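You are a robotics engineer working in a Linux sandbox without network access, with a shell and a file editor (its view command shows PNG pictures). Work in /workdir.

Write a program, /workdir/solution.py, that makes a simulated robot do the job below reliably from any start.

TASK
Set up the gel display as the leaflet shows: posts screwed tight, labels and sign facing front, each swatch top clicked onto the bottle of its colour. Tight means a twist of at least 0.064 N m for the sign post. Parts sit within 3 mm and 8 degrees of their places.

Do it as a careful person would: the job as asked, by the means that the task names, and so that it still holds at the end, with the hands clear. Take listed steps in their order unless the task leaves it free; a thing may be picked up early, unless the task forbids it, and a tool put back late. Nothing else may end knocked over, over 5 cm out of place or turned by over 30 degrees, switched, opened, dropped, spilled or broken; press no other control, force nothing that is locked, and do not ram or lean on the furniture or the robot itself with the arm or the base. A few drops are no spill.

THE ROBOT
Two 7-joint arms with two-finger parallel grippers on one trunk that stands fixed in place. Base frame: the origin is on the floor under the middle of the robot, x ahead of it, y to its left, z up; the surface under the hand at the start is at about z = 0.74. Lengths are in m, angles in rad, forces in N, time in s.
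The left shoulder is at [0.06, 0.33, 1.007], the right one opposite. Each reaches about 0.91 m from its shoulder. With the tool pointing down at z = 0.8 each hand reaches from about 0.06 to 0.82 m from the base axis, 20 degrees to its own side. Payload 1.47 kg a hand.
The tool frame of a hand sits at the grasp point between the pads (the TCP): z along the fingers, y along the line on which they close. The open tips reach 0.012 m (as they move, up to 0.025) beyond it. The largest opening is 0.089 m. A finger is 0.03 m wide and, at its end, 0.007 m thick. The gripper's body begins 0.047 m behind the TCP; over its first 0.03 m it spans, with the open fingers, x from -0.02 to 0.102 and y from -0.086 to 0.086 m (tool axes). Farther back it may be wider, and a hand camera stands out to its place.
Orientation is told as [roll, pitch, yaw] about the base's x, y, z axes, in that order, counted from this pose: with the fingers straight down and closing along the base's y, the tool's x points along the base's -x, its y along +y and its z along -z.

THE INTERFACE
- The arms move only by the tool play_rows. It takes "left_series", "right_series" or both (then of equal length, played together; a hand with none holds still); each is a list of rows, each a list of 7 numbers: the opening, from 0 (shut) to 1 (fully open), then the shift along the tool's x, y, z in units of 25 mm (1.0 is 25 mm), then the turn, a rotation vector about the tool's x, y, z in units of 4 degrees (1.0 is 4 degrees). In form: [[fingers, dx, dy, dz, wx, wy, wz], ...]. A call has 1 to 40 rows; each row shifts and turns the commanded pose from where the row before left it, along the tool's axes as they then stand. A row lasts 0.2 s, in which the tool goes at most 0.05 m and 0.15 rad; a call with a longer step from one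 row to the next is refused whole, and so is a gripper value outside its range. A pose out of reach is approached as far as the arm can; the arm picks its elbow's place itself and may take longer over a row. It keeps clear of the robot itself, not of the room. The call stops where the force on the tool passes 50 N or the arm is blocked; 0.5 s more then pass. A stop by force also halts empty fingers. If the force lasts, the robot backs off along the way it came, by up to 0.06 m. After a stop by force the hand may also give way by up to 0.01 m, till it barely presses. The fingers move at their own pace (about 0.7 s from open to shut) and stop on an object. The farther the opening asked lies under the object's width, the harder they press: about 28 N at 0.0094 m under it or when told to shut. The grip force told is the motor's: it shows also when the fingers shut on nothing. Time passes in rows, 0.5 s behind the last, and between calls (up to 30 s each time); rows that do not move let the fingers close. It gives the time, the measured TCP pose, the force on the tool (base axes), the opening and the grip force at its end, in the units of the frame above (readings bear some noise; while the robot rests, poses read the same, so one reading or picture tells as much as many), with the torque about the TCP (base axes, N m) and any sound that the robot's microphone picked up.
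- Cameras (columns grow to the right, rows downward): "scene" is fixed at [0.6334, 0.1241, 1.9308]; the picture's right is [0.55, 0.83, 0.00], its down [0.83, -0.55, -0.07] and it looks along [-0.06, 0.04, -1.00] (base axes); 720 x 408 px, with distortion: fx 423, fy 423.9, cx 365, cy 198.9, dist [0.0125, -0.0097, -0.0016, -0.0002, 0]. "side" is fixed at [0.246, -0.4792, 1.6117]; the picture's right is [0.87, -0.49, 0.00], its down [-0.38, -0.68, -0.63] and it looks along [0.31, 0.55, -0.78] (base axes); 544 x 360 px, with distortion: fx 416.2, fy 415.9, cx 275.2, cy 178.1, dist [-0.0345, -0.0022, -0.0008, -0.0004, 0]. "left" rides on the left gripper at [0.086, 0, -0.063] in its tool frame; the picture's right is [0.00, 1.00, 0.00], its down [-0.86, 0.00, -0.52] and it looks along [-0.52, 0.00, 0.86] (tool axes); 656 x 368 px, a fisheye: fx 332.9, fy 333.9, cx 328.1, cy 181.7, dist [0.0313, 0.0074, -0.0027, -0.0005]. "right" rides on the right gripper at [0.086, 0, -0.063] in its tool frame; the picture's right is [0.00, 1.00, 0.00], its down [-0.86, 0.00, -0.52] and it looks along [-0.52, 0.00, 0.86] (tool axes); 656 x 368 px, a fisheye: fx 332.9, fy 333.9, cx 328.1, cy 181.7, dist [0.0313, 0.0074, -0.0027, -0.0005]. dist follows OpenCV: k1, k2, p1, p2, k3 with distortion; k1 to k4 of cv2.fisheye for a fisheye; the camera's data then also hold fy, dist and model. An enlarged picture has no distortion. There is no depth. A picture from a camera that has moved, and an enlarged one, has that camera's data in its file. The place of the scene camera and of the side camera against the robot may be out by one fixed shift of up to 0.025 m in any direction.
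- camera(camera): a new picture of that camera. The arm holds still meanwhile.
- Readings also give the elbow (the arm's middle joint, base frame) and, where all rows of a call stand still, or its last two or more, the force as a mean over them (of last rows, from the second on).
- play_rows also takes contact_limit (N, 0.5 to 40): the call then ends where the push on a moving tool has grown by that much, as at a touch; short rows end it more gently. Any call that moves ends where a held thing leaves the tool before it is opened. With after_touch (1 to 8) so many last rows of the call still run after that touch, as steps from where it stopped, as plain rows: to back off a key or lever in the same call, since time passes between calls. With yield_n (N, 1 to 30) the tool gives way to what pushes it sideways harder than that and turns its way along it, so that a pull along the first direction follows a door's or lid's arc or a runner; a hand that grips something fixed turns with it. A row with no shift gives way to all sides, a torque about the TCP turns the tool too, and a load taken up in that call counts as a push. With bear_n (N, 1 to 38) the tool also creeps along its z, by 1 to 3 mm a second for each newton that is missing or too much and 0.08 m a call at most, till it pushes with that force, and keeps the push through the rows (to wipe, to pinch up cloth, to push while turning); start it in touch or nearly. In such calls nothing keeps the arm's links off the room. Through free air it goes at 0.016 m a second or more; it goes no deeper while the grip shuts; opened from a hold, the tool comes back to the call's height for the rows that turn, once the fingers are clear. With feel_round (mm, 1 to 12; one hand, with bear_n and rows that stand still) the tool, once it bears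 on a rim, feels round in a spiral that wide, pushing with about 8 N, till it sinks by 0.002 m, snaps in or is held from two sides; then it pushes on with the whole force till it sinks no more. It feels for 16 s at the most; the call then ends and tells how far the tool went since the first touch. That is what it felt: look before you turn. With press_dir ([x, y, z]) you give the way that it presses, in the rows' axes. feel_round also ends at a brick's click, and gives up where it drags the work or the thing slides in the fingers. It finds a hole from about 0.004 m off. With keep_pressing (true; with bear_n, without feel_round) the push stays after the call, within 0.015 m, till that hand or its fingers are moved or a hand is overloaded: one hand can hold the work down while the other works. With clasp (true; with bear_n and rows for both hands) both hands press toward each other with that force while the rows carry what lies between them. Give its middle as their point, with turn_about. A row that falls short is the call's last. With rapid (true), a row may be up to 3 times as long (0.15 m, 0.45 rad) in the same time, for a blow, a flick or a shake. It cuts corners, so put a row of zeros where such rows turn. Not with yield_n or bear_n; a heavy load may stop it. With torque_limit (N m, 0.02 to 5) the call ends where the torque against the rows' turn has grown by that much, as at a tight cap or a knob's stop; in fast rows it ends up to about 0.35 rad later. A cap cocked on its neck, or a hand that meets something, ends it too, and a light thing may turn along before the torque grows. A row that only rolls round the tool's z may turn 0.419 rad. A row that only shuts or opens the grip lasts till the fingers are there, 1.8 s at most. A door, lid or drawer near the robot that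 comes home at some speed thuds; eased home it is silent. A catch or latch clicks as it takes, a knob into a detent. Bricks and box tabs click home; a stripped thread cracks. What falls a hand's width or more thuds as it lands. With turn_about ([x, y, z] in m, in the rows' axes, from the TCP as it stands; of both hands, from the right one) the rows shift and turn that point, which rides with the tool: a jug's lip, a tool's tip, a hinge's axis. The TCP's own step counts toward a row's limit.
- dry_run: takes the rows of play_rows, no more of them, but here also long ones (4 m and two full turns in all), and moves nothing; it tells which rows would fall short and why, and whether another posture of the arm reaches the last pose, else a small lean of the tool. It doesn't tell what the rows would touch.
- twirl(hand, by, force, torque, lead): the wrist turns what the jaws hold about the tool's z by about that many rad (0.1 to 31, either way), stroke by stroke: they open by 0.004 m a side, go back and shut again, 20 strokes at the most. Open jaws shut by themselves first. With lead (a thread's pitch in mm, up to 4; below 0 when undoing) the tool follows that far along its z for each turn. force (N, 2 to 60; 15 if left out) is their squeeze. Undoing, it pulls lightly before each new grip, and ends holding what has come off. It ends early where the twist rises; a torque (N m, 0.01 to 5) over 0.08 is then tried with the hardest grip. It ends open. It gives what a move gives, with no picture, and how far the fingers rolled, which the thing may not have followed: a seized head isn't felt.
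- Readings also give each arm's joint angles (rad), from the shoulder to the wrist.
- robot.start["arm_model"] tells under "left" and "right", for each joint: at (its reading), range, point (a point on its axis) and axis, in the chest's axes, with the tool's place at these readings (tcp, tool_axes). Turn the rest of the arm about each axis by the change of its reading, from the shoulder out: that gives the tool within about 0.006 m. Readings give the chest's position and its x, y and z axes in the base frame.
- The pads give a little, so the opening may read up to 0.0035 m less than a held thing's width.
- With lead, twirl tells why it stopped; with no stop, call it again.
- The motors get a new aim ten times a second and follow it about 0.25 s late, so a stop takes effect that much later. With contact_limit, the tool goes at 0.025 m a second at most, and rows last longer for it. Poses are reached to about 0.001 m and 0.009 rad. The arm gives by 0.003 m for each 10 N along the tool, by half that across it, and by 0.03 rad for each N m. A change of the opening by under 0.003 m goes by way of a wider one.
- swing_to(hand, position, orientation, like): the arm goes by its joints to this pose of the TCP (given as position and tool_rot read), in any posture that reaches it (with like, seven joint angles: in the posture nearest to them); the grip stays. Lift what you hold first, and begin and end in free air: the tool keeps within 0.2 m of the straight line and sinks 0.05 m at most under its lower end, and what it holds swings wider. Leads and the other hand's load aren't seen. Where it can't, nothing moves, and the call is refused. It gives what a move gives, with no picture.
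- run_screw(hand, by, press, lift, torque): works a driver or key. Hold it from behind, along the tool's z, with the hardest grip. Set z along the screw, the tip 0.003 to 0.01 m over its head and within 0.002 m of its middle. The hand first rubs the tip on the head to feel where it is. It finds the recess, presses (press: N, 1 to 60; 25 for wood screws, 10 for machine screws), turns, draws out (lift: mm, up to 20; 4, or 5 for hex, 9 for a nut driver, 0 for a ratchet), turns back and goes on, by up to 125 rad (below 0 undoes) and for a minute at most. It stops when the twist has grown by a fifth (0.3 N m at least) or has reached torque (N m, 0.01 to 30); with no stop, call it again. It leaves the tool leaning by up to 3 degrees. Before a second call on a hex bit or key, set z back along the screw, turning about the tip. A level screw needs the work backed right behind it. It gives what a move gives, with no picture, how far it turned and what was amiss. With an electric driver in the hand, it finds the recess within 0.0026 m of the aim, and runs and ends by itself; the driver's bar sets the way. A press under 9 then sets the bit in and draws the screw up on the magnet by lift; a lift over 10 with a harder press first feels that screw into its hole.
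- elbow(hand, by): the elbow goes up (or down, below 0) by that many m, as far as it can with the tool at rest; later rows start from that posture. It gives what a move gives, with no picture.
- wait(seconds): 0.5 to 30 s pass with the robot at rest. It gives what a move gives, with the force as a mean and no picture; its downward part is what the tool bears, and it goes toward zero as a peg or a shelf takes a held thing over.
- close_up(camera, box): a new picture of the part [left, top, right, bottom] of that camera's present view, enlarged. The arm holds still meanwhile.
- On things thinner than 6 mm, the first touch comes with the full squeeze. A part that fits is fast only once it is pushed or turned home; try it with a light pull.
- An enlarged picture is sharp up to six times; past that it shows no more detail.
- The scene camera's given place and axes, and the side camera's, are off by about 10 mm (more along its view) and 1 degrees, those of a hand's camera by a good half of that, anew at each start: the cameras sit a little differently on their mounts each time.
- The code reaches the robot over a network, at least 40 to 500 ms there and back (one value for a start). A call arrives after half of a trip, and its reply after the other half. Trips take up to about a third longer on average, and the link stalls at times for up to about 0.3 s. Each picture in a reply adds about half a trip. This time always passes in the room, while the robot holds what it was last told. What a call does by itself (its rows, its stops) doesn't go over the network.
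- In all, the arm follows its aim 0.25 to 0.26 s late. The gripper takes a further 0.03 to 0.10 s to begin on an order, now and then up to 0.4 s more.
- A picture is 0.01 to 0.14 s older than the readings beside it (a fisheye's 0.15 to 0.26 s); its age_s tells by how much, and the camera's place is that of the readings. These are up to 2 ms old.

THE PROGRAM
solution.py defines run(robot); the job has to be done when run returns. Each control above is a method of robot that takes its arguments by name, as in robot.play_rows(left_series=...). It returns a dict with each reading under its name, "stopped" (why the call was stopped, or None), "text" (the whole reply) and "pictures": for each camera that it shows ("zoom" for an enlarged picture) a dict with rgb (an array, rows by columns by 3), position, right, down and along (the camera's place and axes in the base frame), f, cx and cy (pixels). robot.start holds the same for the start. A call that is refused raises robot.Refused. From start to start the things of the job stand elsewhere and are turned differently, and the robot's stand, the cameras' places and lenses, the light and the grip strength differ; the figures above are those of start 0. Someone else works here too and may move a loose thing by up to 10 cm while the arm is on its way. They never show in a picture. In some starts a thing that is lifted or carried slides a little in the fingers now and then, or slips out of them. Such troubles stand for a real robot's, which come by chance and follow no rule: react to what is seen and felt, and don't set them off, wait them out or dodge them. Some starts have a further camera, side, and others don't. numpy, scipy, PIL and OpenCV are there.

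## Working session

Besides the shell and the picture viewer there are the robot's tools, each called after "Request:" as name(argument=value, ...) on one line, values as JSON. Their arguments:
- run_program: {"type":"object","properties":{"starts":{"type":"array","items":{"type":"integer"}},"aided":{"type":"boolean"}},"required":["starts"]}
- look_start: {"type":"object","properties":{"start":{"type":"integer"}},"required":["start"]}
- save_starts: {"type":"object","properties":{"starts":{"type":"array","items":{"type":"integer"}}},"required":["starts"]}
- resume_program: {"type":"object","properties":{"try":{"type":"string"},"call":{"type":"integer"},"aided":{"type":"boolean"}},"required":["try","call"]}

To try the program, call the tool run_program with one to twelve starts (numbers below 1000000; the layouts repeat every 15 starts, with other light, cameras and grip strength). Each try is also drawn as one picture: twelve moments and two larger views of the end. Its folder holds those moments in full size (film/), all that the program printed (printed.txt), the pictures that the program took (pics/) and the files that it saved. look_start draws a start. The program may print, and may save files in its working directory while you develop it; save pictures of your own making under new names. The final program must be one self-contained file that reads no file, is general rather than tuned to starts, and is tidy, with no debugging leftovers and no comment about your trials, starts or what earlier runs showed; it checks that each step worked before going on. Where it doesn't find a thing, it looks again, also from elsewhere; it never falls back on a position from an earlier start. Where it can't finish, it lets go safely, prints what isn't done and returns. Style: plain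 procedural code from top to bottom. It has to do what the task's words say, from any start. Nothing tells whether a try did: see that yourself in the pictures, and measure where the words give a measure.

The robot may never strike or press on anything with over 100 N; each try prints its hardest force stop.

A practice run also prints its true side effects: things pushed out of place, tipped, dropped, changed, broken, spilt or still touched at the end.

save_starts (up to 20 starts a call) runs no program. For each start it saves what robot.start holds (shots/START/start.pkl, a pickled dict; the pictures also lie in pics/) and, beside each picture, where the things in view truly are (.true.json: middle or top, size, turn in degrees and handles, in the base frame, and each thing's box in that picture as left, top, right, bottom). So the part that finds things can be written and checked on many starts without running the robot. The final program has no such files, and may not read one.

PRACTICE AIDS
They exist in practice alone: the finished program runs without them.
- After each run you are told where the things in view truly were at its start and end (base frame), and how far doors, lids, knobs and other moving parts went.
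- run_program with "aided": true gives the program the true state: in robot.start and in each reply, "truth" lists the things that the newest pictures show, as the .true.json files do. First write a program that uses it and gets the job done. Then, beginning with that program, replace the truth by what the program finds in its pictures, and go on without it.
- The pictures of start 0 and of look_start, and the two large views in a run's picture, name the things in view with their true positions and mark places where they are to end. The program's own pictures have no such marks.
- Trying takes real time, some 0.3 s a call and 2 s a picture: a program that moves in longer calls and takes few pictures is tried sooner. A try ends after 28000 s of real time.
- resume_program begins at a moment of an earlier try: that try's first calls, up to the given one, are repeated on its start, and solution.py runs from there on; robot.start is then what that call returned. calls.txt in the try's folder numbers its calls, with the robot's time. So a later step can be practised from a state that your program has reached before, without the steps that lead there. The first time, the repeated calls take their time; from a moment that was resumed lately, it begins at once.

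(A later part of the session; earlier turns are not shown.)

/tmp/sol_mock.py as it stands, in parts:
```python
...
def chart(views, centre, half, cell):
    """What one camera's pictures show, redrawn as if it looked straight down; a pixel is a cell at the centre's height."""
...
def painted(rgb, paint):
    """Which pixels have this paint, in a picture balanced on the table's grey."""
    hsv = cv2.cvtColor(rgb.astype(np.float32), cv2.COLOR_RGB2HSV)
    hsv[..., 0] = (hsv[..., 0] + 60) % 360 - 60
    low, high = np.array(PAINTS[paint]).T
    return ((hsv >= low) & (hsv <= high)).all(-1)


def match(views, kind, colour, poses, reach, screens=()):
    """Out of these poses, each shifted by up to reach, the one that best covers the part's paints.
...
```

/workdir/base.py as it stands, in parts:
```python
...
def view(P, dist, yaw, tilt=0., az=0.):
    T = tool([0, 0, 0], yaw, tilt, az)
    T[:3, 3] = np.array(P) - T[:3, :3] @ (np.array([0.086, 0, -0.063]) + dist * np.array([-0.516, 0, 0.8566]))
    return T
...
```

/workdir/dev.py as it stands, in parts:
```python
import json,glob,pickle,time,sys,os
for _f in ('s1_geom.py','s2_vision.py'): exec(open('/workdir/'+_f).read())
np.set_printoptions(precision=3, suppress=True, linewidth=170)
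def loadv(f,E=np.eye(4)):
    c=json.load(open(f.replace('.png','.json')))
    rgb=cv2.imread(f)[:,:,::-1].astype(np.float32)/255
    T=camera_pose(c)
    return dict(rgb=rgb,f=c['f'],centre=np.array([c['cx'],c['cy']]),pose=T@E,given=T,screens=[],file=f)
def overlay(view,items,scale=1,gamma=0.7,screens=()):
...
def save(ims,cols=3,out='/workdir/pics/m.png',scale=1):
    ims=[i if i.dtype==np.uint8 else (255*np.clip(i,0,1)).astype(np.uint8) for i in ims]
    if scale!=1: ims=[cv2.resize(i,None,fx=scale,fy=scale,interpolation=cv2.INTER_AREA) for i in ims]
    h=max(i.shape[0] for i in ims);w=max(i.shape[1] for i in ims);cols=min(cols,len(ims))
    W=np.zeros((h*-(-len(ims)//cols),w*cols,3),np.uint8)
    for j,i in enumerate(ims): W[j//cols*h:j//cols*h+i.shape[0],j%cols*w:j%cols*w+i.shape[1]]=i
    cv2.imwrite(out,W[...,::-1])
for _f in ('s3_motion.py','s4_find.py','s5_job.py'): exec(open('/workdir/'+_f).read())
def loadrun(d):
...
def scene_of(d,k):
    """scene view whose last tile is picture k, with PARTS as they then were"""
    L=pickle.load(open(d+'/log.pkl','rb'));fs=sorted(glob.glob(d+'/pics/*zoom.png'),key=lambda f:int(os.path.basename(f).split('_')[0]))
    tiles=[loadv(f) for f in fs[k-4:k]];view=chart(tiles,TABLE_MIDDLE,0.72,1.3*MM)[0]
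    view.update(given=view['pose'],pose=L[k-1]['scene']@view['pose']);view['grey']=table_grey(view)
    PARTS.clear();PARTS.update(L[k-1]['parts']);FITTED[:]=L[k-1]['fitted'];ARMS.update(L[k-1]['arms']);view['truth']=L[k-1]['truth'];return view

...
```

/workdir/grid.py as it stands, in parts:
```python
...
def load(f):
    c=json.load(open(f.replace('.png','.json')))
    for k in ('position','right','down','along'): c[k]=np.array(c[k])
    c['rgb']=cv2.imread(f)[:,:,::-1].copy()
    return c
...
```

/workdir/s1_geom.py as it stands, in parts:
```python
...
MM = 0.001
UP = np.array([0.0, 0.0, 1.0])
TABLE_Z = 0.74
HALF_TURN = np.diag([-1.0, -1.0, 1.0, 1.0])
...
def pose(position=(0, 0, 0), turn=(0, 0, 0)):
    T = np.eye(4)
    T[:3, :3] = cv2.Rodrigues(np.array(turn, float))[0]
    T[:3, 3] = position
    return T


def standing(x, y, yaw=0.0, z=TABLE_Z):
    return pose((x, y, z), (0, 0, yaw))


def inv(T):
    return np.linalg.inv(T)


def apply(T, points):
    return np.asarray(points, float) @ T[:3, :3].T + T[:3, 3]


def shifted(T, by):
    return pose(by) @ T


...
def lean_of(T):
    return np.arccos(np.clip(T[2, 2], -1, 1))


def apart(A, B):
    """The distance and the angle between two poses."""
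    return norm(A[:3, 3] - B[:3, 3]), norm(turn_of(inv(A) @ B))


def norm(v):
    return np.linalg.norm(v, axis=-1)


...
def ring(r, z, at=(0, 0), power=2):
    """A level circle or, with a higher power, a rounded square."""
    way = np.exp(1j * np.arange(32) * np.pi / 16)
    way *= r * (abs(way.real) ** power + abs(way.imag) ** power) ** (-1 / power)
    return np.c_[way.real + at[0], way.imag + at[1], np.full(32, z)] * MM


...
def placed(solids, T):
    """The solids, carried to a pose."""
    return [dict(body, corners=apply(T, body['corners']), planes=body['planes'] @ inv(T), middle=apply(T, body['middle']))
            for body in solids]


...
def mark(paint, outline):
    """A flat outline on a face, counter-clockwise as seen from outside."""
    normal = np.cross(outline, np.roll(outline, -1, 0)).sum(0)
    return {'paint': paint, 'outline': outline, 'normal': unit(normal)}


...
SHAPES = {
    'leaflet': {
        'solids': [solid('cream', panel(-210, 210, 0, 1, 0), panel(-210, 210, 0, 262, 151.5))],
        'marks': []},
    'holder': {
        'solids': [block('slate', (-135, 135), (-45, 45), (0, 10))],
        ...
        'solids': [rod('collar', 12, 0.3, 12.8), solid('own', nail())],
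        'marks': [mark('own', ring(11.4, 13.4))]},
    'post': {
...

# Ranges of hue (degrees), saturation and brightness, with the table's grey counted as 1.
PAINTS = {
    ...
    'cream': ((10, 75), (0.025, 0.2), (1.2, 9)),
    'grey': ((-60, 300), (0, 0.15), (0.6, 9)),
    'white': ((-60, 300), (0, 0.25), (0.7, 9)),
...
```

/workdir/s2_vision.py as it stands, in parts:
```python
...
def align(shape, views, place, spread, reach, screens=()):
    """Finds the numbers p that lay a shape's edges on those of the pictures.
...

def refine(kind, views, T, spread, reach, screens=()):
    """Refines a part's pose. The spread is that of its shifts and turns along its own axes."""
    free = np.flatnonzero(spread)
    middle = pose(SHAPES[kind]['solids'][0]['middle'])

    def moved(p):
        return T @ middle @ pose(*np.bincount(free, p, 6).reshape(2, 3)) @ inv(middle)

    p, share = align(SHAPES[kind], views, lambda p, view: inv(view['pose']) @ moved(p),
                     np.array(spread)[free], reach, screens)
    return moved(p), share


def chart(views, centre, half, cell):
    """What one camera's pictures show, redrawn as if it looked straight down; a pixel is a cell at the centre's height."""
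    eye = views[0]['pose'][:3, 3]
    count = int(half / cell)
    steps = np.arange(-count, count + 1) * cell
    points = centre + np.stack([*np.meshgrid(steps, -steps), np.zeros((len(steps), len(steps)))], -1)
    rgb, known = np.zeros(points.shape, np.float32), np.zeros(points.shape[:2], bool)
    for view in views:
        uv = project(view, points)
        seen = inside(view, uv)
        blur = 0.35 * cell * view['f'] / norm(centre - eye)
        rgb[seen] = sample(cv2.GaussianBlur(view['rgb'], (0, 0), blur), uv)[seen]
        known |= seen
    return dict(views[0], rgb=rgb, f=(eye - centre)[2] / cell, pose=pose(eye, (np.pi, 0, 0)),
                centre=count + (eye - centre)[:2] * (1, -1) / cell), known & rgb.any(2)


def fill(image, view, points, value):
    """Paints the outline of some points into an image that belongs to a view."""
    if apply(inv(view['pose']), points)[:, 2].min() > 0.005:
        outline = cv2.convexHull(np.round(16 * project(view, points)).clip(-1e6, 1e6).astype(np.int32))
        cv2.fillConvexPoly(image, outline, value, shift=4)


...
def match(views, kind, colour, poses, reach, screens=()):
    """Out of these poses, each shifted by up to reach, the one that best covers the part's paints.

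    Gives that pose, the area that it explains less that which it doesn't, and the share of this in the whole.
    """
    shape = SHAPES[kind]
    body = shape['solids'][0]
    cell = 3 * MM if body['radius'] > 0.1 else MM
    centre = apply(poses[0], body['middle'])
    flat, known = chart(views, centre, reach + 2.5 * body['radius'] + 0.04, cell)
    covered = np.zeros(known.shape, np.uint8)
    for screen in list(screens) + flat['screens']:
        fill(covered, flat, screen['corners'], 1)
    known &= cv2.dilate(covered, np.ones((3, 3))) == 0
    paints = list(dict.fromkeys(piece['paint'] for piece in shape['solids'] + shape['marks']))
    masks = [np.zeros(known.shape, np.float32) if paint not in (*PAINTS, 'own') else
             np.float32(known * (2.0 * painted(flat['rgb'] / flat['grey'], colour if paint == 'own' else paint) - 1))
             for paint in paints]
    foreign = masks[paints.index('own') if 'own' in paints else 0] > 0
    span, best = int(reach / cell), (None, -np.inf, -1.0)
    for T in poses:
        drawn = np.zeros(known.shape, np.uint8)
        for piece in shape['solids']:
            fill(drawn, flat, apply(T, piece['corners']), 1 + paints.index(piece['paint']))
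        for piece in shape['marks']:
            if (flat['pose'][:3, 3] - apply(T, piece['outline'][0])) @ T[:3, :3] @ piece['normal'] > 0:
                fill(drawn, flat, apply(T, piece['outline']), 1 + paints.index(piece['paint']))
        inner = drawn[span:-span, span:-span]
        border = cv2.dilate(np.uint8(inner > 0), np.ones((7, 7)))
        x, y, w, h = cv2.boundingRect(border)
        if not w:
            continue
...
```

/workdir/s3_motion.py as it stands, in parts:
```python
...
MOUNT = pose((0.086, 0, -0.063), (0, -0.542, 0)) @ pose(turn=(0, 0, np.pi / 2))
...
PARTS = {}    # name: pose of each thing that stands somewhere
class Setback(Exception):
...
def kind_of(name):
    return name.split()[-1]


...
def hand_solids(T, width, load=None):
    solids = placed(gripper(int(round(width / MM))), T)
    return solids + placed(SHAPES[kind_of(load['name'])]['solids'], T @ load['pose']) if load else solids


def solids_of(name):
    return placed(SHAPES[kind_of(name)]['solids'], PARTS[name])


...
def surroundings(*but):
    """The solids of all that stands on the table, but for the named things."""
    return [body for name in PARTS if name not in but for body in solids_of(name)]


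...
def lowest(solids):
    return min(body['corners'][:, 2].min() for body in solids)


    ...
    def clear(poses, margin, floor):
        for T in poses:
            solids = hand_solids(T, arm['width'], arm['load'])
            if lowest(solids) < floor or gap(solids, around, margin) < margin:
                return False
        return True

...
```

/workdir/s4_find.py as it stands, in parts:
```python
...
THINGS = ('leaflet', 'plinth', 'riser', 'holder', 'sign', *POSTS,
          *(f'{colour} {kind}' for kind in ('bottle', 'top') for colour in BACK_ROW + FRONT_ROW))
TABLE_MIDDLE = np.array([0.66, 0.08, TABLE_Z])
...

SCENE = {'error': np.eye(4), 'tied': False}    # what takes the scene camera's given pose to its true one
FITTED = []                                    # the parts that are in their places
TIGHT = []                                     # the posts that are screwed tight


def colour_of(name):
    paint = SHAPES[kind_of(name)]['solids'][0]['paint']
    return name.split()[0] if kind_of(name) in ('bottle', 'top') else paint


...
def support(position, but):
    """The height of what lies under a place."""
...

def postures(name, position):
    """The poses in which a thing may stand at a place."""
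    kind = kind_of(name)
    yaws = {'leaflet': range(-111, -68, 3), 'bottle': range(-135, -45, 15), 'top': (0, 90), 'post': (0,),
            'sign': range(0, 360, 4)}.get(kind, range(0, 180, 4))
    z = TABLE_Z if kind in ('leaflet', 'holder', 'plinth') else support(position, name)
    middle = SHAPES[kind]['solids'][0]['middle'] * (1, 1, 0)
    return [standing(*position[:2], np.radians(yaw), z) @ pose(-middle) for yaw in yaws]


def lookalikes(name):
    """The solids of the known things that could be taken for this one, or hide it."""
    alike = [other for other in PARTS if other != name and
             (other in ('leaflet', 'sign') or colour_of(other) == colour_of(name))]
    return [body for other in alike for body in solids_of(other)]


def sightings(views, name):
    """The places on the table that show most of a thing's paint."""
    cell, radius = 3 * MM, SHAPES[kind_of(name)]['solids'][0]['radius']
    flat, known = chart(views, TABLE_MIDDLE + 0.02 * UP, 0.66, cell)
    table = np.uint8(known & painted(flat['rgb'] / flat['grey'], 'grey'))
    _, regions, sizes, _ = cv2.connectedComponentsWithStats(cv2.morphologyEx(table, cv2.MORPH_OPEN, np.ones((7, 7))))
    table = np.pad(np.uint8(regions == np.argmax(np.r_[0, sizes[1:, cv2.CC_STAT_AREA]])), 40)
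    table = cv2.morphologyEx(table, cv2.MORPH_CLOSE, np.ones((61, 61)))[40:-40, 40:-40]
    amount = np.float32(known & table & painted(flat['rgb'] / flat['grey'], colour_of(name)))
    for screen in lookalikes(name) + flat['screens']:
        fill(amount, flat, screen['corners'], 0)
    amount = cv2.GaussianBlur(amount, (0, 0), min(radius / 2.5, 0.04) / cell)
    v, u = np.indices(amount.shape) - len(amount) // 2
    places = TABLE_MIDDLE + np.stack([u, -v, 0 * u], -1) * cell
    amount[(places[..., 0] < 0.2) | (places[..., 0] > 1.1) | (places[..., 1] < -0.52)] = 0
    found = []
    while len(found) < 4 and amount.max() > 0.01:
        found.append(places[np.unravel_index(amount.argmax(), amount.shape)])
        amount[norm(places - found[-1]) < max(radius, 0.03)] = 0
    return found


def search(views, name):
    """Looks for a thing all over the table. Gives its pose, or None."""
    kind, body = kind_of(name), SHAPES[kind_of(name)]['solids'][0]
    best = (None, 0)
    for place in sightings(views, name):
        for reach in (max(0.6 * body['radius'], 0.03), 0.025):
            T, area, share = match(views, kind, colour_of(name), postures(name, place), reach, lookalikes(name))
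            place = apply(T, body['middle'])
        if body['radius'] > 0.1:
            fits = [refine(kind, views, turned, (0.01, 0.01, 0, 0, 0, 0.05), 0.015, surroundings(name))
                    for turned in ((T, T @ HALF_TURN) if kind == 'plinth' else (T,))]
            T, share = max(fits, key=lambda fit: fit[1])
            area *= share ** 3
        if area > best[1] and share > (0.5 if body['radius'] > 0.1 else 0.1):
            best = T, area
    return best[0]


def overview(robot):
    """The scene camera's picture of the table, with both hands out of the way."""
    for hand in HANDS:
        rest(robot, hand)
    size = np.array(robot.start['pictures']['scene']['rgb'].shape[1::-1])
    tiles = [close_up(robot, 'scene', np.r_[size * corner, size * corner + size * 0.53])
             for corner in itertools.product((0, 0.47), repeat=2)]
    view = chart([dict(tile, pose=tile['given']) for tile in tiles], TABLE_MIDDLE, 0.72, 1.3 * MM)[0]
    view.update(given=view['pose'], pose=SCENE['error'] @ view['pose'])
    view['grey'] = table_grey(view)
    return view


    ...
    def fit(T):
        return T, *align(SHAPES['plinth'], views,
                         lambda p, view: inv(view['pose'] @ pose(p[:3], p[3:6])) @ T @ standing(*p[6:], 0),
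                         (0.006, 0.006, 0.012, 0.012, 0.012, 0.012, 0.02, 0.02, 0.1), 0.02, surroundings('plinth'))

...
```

View /workdir/pics/m.png

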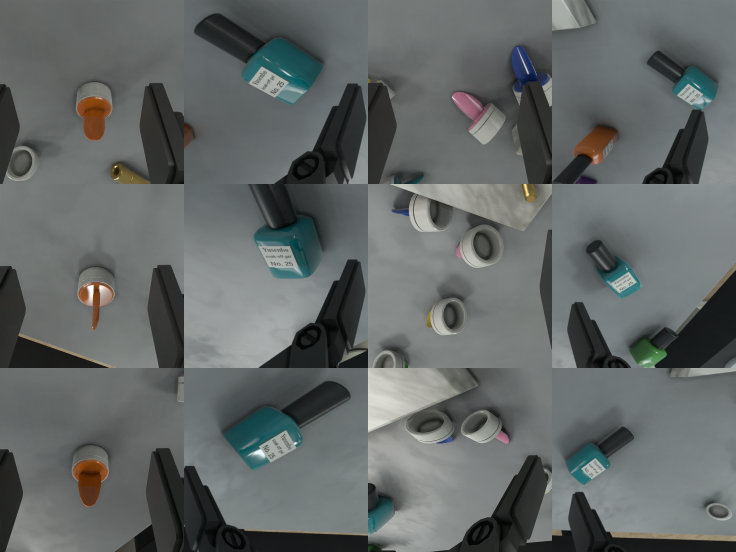

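```bash
cd /workdir; export OMP_NUM_THREADS=1; python3 - <<'E'
from dev import *
d='runs/023_start5'
v=scene_of(d,46)
flat,known=chart([v],np.array([.42,0.0,.75]),.40,.001)
a=flat['rgb'][30:790,250:560]
fs=sorted(glob.glob(d+'/pics/*zoom.png'),key=lambda f:int(os.path.basename(f).split('_')[0]))
b=np.vstack([cv2.imread(fs[k-1])[100:480,100:656,::-1] for k in (53,54)]).astype('f4')/255
cv2.imwrite('pics/m.png',(255*np.hstack([cv2.resize(np.rot90(a),None,fx=1.5,fy=1.5,interpolation=cv2.INTER_CUBIC).clip(0,1),cv2.resize(b,(340,465))])[...,::-1]).astype('u1'))
E
```

```text
(no output)
```

View /workdir/pics/m.png

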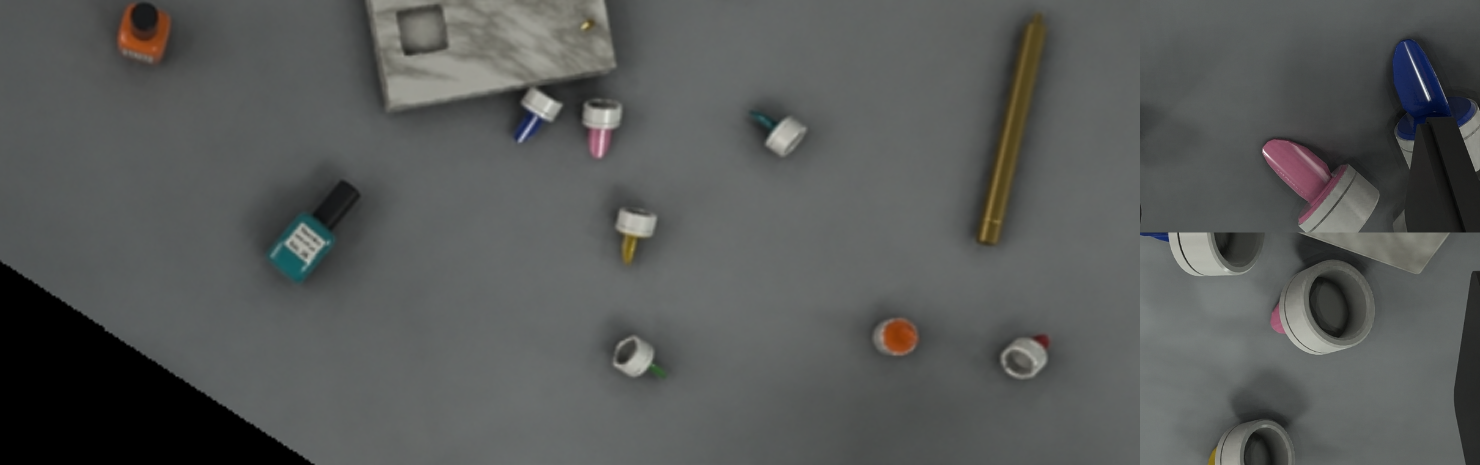

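```bash
cd /workdir; export OMP_NUM_THREADS=1; python3 - <<'E'
from dev import *
d='runs/022_start6'
v=scene_of(d,131)
print(PARTS['blue top'][:3,3]); PARTS.pop('blue top')
for place in sightings([v],'blue top'):
    for reach in (.03,.025):
        T,area,share=match([v],'top','blue',postures('blue top',place),reach,lookalikes('blue top')); place=apply(T,SHAPES['top']['solids'][0]['middle'])
    print(place,area*1e6,share)
flat, known = chart([v], TABLE_MIDDLE + 0.02 * UP, 0.66, .003)
table = np.uint8(known & painted(flat['rgb'] / flat['grey'], 'grey'))
_, regions, sizes, _ = cv2.connectedComponentsWithStats(cv2.morphologyEx(table, cv2.MORPH_OPEN, np.ones((7, 7))))
t1 = np.uint8(regions == np.argmax(np.r_[0, sizes[1:, cv2.CC_STAT_AREA]]))
t2 = cv2.morphologyEx(np.pad(t1,40), cv2.MORPH_CLOSE, np.ones((61, 61)))[40:-40, 40:-40]
save([flat['rgb'],flat['rgb']*t1[...,None],flat['rgb']*t2[...,None]],3)
E
```

```text
[0.283 0.676 0.74 ]
[0.281 0.676 0.747] 314.0 0.34093376764386535
[0.283 0.676 0.747] 321.0 0.3485342019543974
[0.34  0.676 0.747] 309.99993896484375 0.3362255303306331
[0.283 0.676 0.747] 321.0 0.3485342019543974
```

View /workdir/pics/m.png

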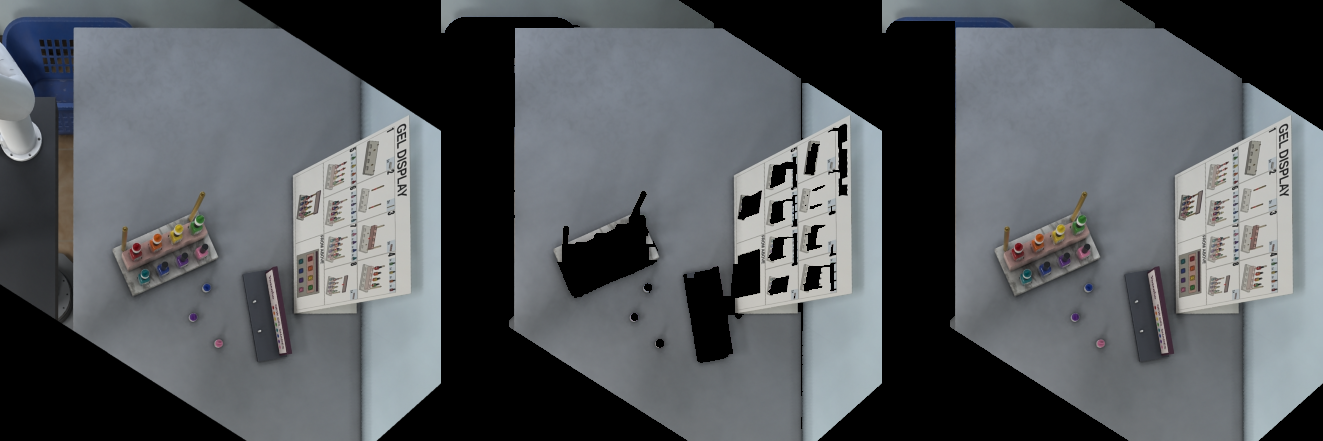

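```bash
cd /workdir; export OMP_NUM_THREADS=1; mkdir -p old/c5; cp s?_*.py dbg.py old/c5/; python3 - <<'E'
import re
def sub(s,a,b,n=1):
    assert s.count(a)>=1,a
    return s.replace(a,b)
s=open('s1_geom.py').read()
s=sub(s,"""        'marks': [mark('own', ring(11.4, 13.4))]},""","""        'marks': [mark('own', ring(11.4, 13.4)), mark('collar', ring(12, 0.2)[::-1]), mark('shade', ring(9.2, 0.1)[::-1])]},""")
s=sub(s,"""    'grey': ((-60, 300)""","""    'collar': ((-60, 300), (0, 0.2), (1.2, 9)),
    'grey': ((-60, 300)""")
open('s1_geom.py','w').write(s)

s=open('s2_vision.py').read()
a=s.index('def refine('); b=s.index('def chart(')
s=s[:a]+'''def refine(kind, views, T, shift, spin, reach, screens=(), rise=0.0):
    """Refines a part's pose, which may be off by about this level shift, spin about the upright, and rise."""
    spread = np.array((shift, shift, rise, 0, 0, spin))
    free = np.flatnonzero(spread)
    middle = pose(middle_of(kind, T))

    def moved(p):
        return middle @ pose(*np.bincount(free, p, 6).reshape(2, 3)) @ inv(middle) @ T

    p, share = align(SHAPES[kind], views, lambda p, view: inv(view['pose']) @ moved(p), spread[free], reach, screens)
    return moved(p), share


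'''+s[b:]
s=sub(s,"""    shape = SHAPES[kind]
    body = shape['solids'][0]
    cell = 3 * MM if body['radius'] > 0.1 else MM
    centre = apply(poses[0], body['middle'])
    flat, known = chart(views, centre, reach + 2.5 * body['radius'] + 0.04, cell)
""","""    shape = SHAPES[kind]
    cell = MM if kind in SMALL else 3 * MM
    flat, known = chart(views, middle_of(kind, poses[0]), reach + 2.5 * shape['solids'][0]['radius'] + 0.04, cell)
""")
s=sub(s,"""    foreign = masks""","""    if 'collar' in paints:
        masks[paints.index('collar')].clip(0, None, out=masks[paints.index('collar')])    # in the shade it looks like the table
    foreign = masks""")
open('s2_vision.py','w').write(s)

s=open('s1_geom.py').read()
s=sub(s,"""# Ranges of hue""","""SMALL = ('bottle', 'top', 'post')


def middle_of(kind, T):
    return apply(T, SHAPES[kind]['solids'][0]['middle'])


# Ranges of hue""")
open('s1_geom.py','w').write(s)

for f in ('s4_find.py','s5_job.py'):
    s=open(f).read()
    s=re.sub(r"\(([\w.* ]+), \1, 0, 0, 0, (spin|[\d.]+)\), ",r"\1, \2, ",s)
    open(f,'w').write(s)
E
grep -n "refine(" s4_find.py s5_job.py | cut -c1-190; grep -h -A3 "lower<seat" runs/022_start1[02]/debug.txt | grep -B1 -A1 snap | sed -E 's/.*play<//' | cut -c1-150 | head -24
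```

```text
s4_find.py:94:            fits = [refine(kind, views, turned, 0.01, 0.05, 0.015, surroundings(name))
s4_find.py:182:    T, share = refine('plinth', [view], PARTS['plinth'], 5 * MM, 0.03, 0.01, surroundings('plinth'))
s4_find.py:228:    T, share = refine('plinth', [scene], PARTS['plinth'], 0.01, 0.1, 0.03, surroundings('plinth'))
s4_find.py:259:    fits = [refine('top', views, T @ pose(turn=(0, 0, turn)), MM, 0.3, 2 * MM, screens)
s4_find.py:280:        T, share = max((refine(kind, views, shifted(T, k * away), 3 * MM, spin, 4 * MM, screens)
s4_find.py:288:            PARTS[name] = refine(kind, views, T, MM, spin, 1.5 * MM, screens)[0]
s5_job.py:125:    T, share = refine(kind, [view], PARTS[name], 1.5 * MM, spin, 3 * MM, surroundings(name))
s5_job.py:409:        T, share = refine(kind_of(base), views, PARTS[base], 1.5 * MM, 0.005, 3 * MM, screens)
s5_job.py:440:        T, share = refine(kind, [view], goal_of(name), spread, 4 * MM, surroundings(name))
s5_job.py:503:        refine(kind_of(name), views, PARTS[name], (1.5 * MM, 1.5 * MM, 1.5 * MM, 0, 0, 0.05), 3 * MM, surroundings(name))
--
lower<seat {'contact_limit': 3.0} z 0.8853 F [0.5, 0.4, 0.2] w 0.0241 stopped=stopped in row 13 (right hand): the force on the tool changed by as much
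press<seat {'bear_n': 10} z 0.8851 F [-2.3, -1.9, 9.5] w 0.0241
--
--
lower<seat {'contact_limit': 3.0} z 0.8902 F [0.6, -0.3, -1.5] w 0.0238 stopped=stopped in row 12 (right hand): the force on the tool changed by as mu
press<seat {'bear_n': 10} z 0.8899 F [-1.9, -3.0, 11.7] w 0.0238
--
--
lower<seat {'contact_limit': 3.0} z 0.8864 F [-0.1, 0.5, 0.5] w 0.0242 stopped=stopped in row 14 (right hand): the force on the tool changed by as muc
press<seat {'bear_n': 10} z 0.8863 F [-0.9, -2.3, 9.7] w 0.0242
--
--
lower<seat {'contact_limit': 3.0} z 0.8874 F [0.3, 0.1, 0.2] w 0.0241 stopped=stopped in row 13 (right hand): the force on the tool changed by as much
press<seat {'bear_n': 10} z 0.8877 F [-2.2, 0.0, 9.4] w 0.0241
--
lower<seat {'contact_limit': 3.0} z 0.8515 F [-0.2, -0.3, 0.2] w 0.024 stopped=stopped in row 9 (right hand): the force on the tool changed by as much
press<seat {'bear_n': 8, 'feel_round': 3} z 0.844 F [-0.1, -0.1, 0.5] w 0.024 stopped=stopped in row 6 (right hand): it sank and bears again, or is he
press<seat {'bear_n': 10} z 0.844 F [-1.9, -2.6, 10.4] w 0.024
--
lower<seat {'contact_limit': 3.0} z 0.8516 F [0.0, -0.3, 0.8] w 0.0234 stopped=stopped in row 9 (right hand): the force on the tool changed by as much
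press<seat {'bear_n': 8, 'feel_round': 3} z 0.8433 F [0.0, -0.1, -0.4] w 0.0234 stopped=stopped in row 6 (right hand): it sank and bears again, or is 
press<seat {'bear_n': 10} z 0.8436 F [-1.3, -3.1, 8.8] w 0.0234
--
```

```bash
cd /workdir; export OMP_NUM_THREADS=1; python3 - <<'E'
def sub(s,a,b):
    assert s.count(a)==1,a
    return s.replace(a,b)
s=open('s2_vision.py').read()
a=s.index("    masks = [np.zeros(known.shape"); b=s.index("    foreign = masks")
s=s[:a]+"""    masks = []
    for paint in paints:
        scores = {'collar': (0.4, 0), 'shade': (0, 0)}.get(paint, (1, -1))
        masks.append(np.float32(known * np.where(painted(flat['rgb'] / flat['grey'], colour if paint == 'own' else paint), *scores)))
"""+s[b:]
open('s2_vision.py','w').write(s)
s=open('s1_geom.py').read()
s=sub(s,"""    'grey': ((-60, 300)""","""    'shade': ((-60, 300), (0, 1), (0, 1.2)),
    'grey': ((-60, 300)""")
open('s1_geom.py','w').write(s)

s=open('s4_find.py').read()
s=sub(s,"""TIGHT = []                                     # the posts that are screwed tight
""","""TIGHT = []                                     # the posts that are screwed tight
RULED_OUT = []                                 # names and places of sightings that a nearer look didn't bear out
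""")
a=s.index('def postures('); b=s.index('def lookalikes(')
s=s[:a]+'''def postures(name, position, lying=False):
    """The poses in which a thing may stand at a place, or a small part may lie there."""
    kind = kind_of(name)
    z = TABLE_Z if kind in ('leaflet', 'holder', 'plinth') else support(position, name)
    if lying:
        lean, sides, step = {'bottle': (90, 4, 15), 'top': (113, 4, 15), 'post': (90, 1, 4)}[kind]
        laid = [pose(turn=(np.radians(lean), 0, 0)) @ standing(0, 0, side * np.pi / 2, 0) for side in range(sides)]
        poses = [standing(0, 0, np.radians(yaw), z - lowest(placed(SHAPES[kind]['solids'], T))) @ T
                 for T in laid for yaw in range(0, 360, step)]
    else:
        yaws = {'leaflet': range(-111, -68, 3), 'bottle': range(-135, -45, 15), 'top': (0, 90), 'post': (0,),
                'sign': range(0, 360, 4)}.get(kind, range(0, 180, 4))
        poses = [standing(0, 0, np.radians(yaw), z) for yaw in yaws]
    return [shifted(T, (position - middle_of(kind, T)) * (1, 1, 0)) for T in poses]


def lies(T):
    return lean_of(T) > 1


'''+s[b:]
a=s.index('def sightings('); b=s.index('def overview(')
s=s[:a]+'''def sightings(views, name):
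    """The places on the table that show most of a thing's paint."""
    cell, radius = 3 * MM, SHAPES[kind_of(name)]['solids'][0]['radius']
    flat, known = chart(views, TABLE_MIDDLE + 0.02 * UP, 0.66, cell)
    table = np.uint8(known & painted(flat['rgb'] / flat['grey'], 'grey'))
    _, regions, sizes, _ = cv2.connectedComponentsWithStats(cv2.morphologyEx(table, cv2.MORPH_OPEN, np.ones((7, 7))))
    table = np.pad(np.uint8(regions == np.argmax(np.r_[0, sizes[1:, cv2.CC_STAT_AREA]])), 40)
    table = cv2.morphologyEx(table, cv2.MORPH_CLOSE, np.ones((61, 61)))[40:-40, 40:-40]
    amount = np.uint8(known & painted(flat['rgb'] / flat['grey'], colour_of(name)))
    for screen in lookalikes(name) + flat['screens']:
        fill(amount, flat, screen['corners'], 0)
    _, patches, sizes, _ = cv2.connectedComponentsWithStats(amount)
    amount[sizes[patches, cv2.CC_STAT_AREA] * cell ** 2 > (4 * radius) ** 2] = 0
    amount = cv2.GaussianBlur(np.float32(amount & table), (0, 0), min(radius / 2.5, 0.04) / cell)
    v, u = np.indices(amount.shape) - len(amount) // 2
    places = TABLE_MIDDLE + np.stack([u, -v, 0 * u], -1) * cell
    amount[(places[..., 0] < 0.2) | (places[..., 0] > 1.1) | (places[..., 1] < -0.52) | (places[..., 1] > 0.66)] = 0
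    found = []
    while len(found) < 5 and amount.max() > 0.01:
        found.append(places[np.unravel_index(amount.argmax(), amount.shape)])
        amount[norm(places - found[-1]) < max(radius, 0.03)] = 0
    return found


def outline_at(views, name, place, reach, lying=False):
    """How a thing best fits its paints near a place: its pose, the area that this explains, and its share."""
    kind, screens = kind_of(name), lookalikes(name)
    if lying:
        screens += [body for other in PARTS if other != name and kind_of(other) in SMALL for body in solids_of(other)]
    for within in (reach, 0.025):
        T, area, share = match(views, kind, colour_of(name), postures(name, place, lying), within, screens)
        place = middle_of(kind, T)
    return T, area, share


def search(views, name):
    """Looks for a thing all over the table. Gives its pose, or None."""
    kind, places = kind_of(name), sightings(views, name)
    reach = max(0.6 * SHAPES[kind]['solids'][0]['radius'], 0.03)
    found = [outline_at(views, name, place, reach) for place in places]
    if kind not in SMALL:
        for k, (T, area, _) in enumerate(found):
            T, share = max((refine(kind, views, turned, 0.01, 0.05, 0.015, surroundings(name))
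                            for turned in ((T, T @ HALF_TURN) if kind == 'plinth' else (T,))), key=lambda fit: fit[1])
            found[k] = T, area * share ** 3, share
    elif not any(share > STANDS for _, _, share in found):
        found += [outline_at(views, name, place, reach, True) for place in places]
    ruled_out = [place for other, place in RULED_OUT if other == name]
    found = [(area, T) for T, area, share in found if share > (0.1 if kind in SMALL else 0.5)
             and all(norm(place - T[:3, 3]) > 0.01 for place in ruled_out)]
    return max(found, key=lambda fit: fit[0])[1] if found else None


'''+s[b:]
s=sub(s,"SCENE = {","STANDS = 0.5\nSCENE = {")
open('s4_find.py','w').write(s)
E
cat > t28.py <<'E'
from dev import *
import dev
# upright vs lying shares, scene and near
def tr(truth,n):
    k=kind_of(n); return [t for m,t in truth.items() if k in m and (k=='post' or m.split()[0]==n.split()[0])]
d='runs/023_start5'; v=scene_of(d,46)
names=['first post','green bottle','teal bottle','red top','orange top','yellow top','green top','teal top','blue top','pink top']
for n in names:
    t0=time.time(); pl=sightings([v],n)
    print(n,[tuple(round(x,2) for x in (r[1]*1e3,r[2])) for r in (outline_at([v],n,p,.04) for p in pl)],[tuple(round(x,2) for x in (r[1]*1e3,r[2])) for r in (outline_at([v],n,p,.04,True) for p in pl)],round(time.time()-t0,1))
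    T=search([v],n)
    if T is not None: PARTS[n]=T
flat,known=chart([v],np.array([.42,0.0,.75]),.40,.001)
save([np.rot90(overlay(flat,[(kind_of(n),PARTS[n]) for n in names if n in PARTS],scale=2,gamma=1)[60:1580,500:1120])])
E
python3 t28.py | sed 's/np.float64//g'
```

```text
first post [(-0.87, (-0.66)), (-0.93, (-0.67)), (-0.94, (-0.71)), (-0.41, (-0.42)), (-0.86, (-0.66))] [(1.88, (0.75)), (1.89, (0.75)), (1.77, (0.71)), (-0.79, (-0.34)), (1.89, (0.76))] 3.1
green bottle [(-0.97, (-0.76))] [(-1.08, (-0.53))] 0.4
teal bottle [(0.18, (0.17)), (0.17, (0.16)), (-0.96, (-0.67)), (0.17, (0.17)), (0.16, (0.16))] [(1.21, (0.64)), (1.21, (0.64)), (-1.06, (-0.51)), (1.21, (0.64)), (1.21, (0.64))] 1.9
red top [(-0.33, (-0.5))] [(0.03, (0.05))] 0.2
orange top [(0.35, (0.57))] [(0.21, (0.27))] 0.2
yellow top [(-0.19, (-0.33)), (-0.23, (-0.33)), (-0.23, (-0.33)), (-0.22, (-0.33)), (-0.3, (-0.44))] [(0.18, (0.3)), (0.0, (0.0)), (0.0, (0.0)), (0.0, (0.0)), (0.0, (0.0))] 0.6
green top [(-0.31, (-0.54))] [(0.07, (0.1))] 0.2
teal top [(-0.26, (-0.42)), (0.0, (0.0))] [(0.14, (0.23)), (0.0, (0.01))] 0.3
blue top [(-0.13, (-0.23))] [(0.14, (0.27))] 0.2
pink top [(0.07, (0.12))] [(0.28, (0.38))] 0.2
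```

View /workdir/pics/m.png

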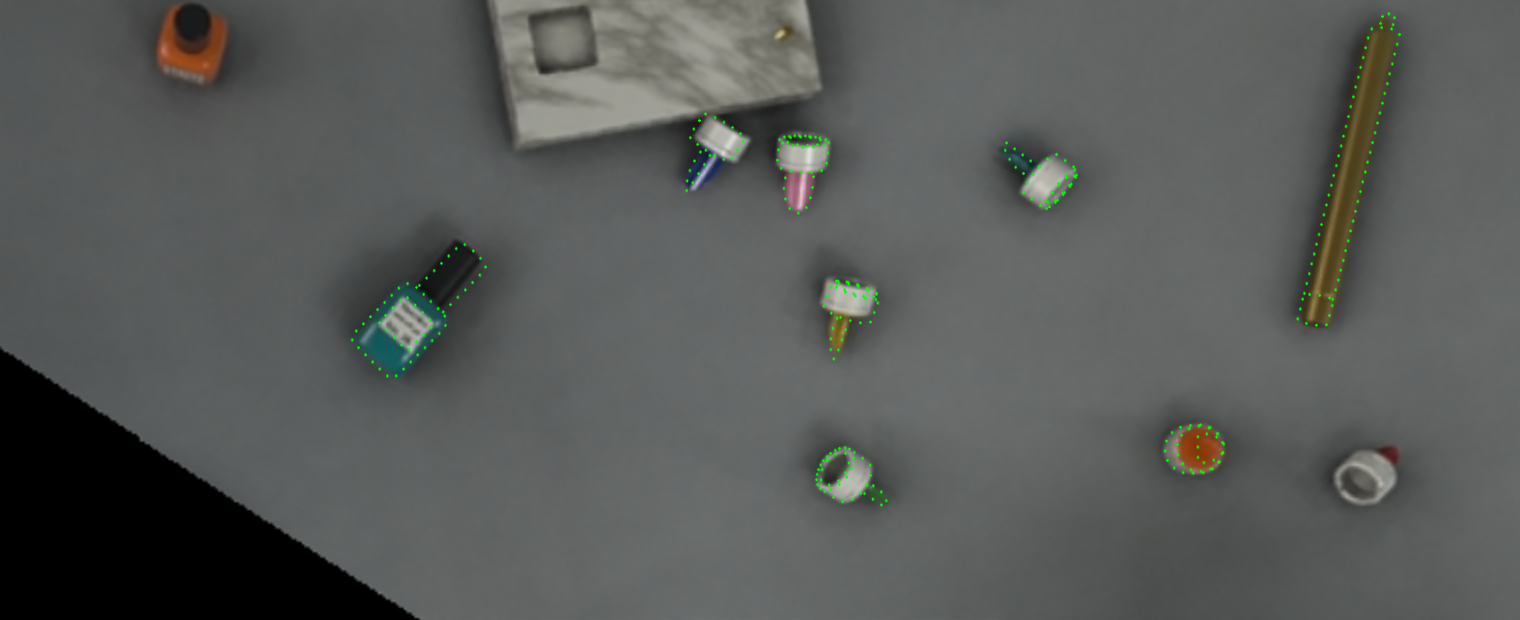

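```bash
cd /workdir; export OMP_NUM_THREADS=1; python3 - <<'E'
def sub(s,a,b):
    assert s.count(a)==1,a
    return s.replace(a,b)
s=open('s2_vision.py').read()
s=sub(s,"""        for piece in shape['solids']:
            fill(drawn""","""        for piece in sorted(shape['solids'], key=lambda piece: -norm(apply(T, piece['middle']) - flat['pose'][:3, 3])):
            fill(drawn""")
open('s2_vision.py','w').write(s)
E
python3 t28.py | sed 's/np.float64//g' | cut -c1-120 | tail -7
cat > t29.py <<'E'
from dev import *
S={k:[] for k in SMALL};N={k:[] for k in SMALL}
for d in sorted(glob.glob('runs/022_start*')+glob.glob('runs/021_start*'))[int(sys.argv[1])::2]:
    if d.endswith('start9'): continue
    L=pickle.load(open(d+'/log.pkl','rb'));fs=sorted(glob.glob(d+'/pics/*zoom.png'),key=lambda f:int(os.path.basename(f).split('_')[0]))
    v=scene_of(d,4); v['pose']=L[15]['scene']@v['given']; ref=L[15]['parts']; PARTS.clear(); PARTS['plinth']=ref['plinth']
    for n in THINGS:
        if n=='plinth': continue
        T=search([v],n)
        if T is None or apart(T,ref[n])[0]>.004: print(d,n,T is not None and apart(T,ref[n]))
        PARTS[n]=ref[n]
        if kind_of(n) in SMALL: S[kind_of(n)].append(outline_at([v],n,middle_of(kind_of(n),ref[n]),.025)[2])
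    prev=None
    for k,l in enumerate(L):
        if 'inspect' in l['chain'] and l['fits'] and l['fits'][0][0] in SMALL and not ('inspect' in L[k-1]['chain']):
            kind,T=l['fits'][-1]; n=min((m for m in l['parts'] if kind_of(m)==kind),key=lambda m:apart(l['parts'][m],T)[0])
            if k+1<len(L) and L[k+1]['camera']=='scene': continue
            a=l['arms'][l['camera']];w=loadv(fs[k]);w['pose']=w['given']@a['error'];w['screens']=hand_solids(w['given']@inv(MOUNT),a['width'])[2:];w['grey']=a['grey']
            PARTS.clear();PARTS.update(l['parts']);p=middle_of(kind,PARTS[n])
            up=outline_at([w],n,p,.025);ly=outline_at([w],n,p,.025,True)
            N[kind].append((up[2],ly[1]/up[1],apart(up[0],T)[0]*1e3))
for k in SMALL:
    print('scene',k,np.sort(S[k])[:5],np.median(S[k]));n=np.array(N[k]);print('near',k,len(n),np.sort(n[:,0])[:5],'ratio',np.sort(n[:,1])[-5:],'d',np.sort(n[:,2])[-3:])
E
(python3 t29.py 0 > /tmp/a.txt 2>&1 &  python3 t29.py 1 > /tmp/b.txt 2>&1; wait); cat /tmp/a.txt /tmp/b.txt
```

```text
red top [(-0.33, (-0.5))] [(0.13, (0.18))] 0.2
orange top [(0.35, (0.57))] [(0.18, (0.26))] 0.2
yellow top [(-0.19, (-0.33)), (-0.23, (-0.33)), (-0.23, (-0.33)), (-0.22, (-0.33)), (-0.3, (-0.44))] [(0.2, (0.35)), (0.
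green top [(-0.31, (-0.54))] [(0.14, (0.23))] 0.2
teal top [(-0.26, (-0.42)), (0.0, (0.0))] [(0.17, (0.28)), (0.0, (0.01))] 0.3
blue top [(-0.13, (-0.23))] [(0.16, (0.3))] 0.2
pink top [(0.07, (0.12))] [(0.33, (0.45))] 0.2
runs/022_start6 blue top (np.float64(0.8642603774326345), np.float64(0.0))
scene bottle [0.205 0.267 0.274 0.289 0.308] 0.44056213675835243
near bottle 48 [0.488 0.497 0.543 0.552 0.562] ratio [0.516 0.55  0.568 0.571 0.647] d [2.579 2.924 3.241]
scene top [0.424 0.439 0.439 0.451 0.459] 0.5787417783204771
near top 49 [-0.001  0.328  0.348  0.352  0.364] ratio [0.53  0.548 0.552 0.617 0.692] d [ 1.119  1.178 26.533]
scene post [0.414 0.416 0.417 0.452 0.466] 0.5014249870963698
near post 14 [0.375 0.528 0.53  0.54  0.592] ratio [0.449 0.49  0.515 0.54  0.577] d [1.62  2.635 3.053]
scene bottle [0.3   0.334 0.341 0.345 0.354] 0.4594771840591222
near bottle 43 [0.102 0.138 0.193 0.485 0.559] ratio [0.517 0.541 0.545 0.583 0.612] d [2.78  2.871 3.939]
scene top [0.337 0.395 0.396 0.403 0.405] 0.520831595529695
near top 44 [0.324 0.333 0.344 0.361 0.391] ratio [0.56  0.573 0.574 0.613 0.69 ] d [0.937 1.027 1.162]
scene post [0.401 0.439 0.52  0.533 0.555] 0.5628823773829874
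near post 14 [0.342 0.445 0.561 0.568 0.569] ratio [0.409 0.412 0.419 0.43  0.673] d [1.581 1.661 2.79 ]
```

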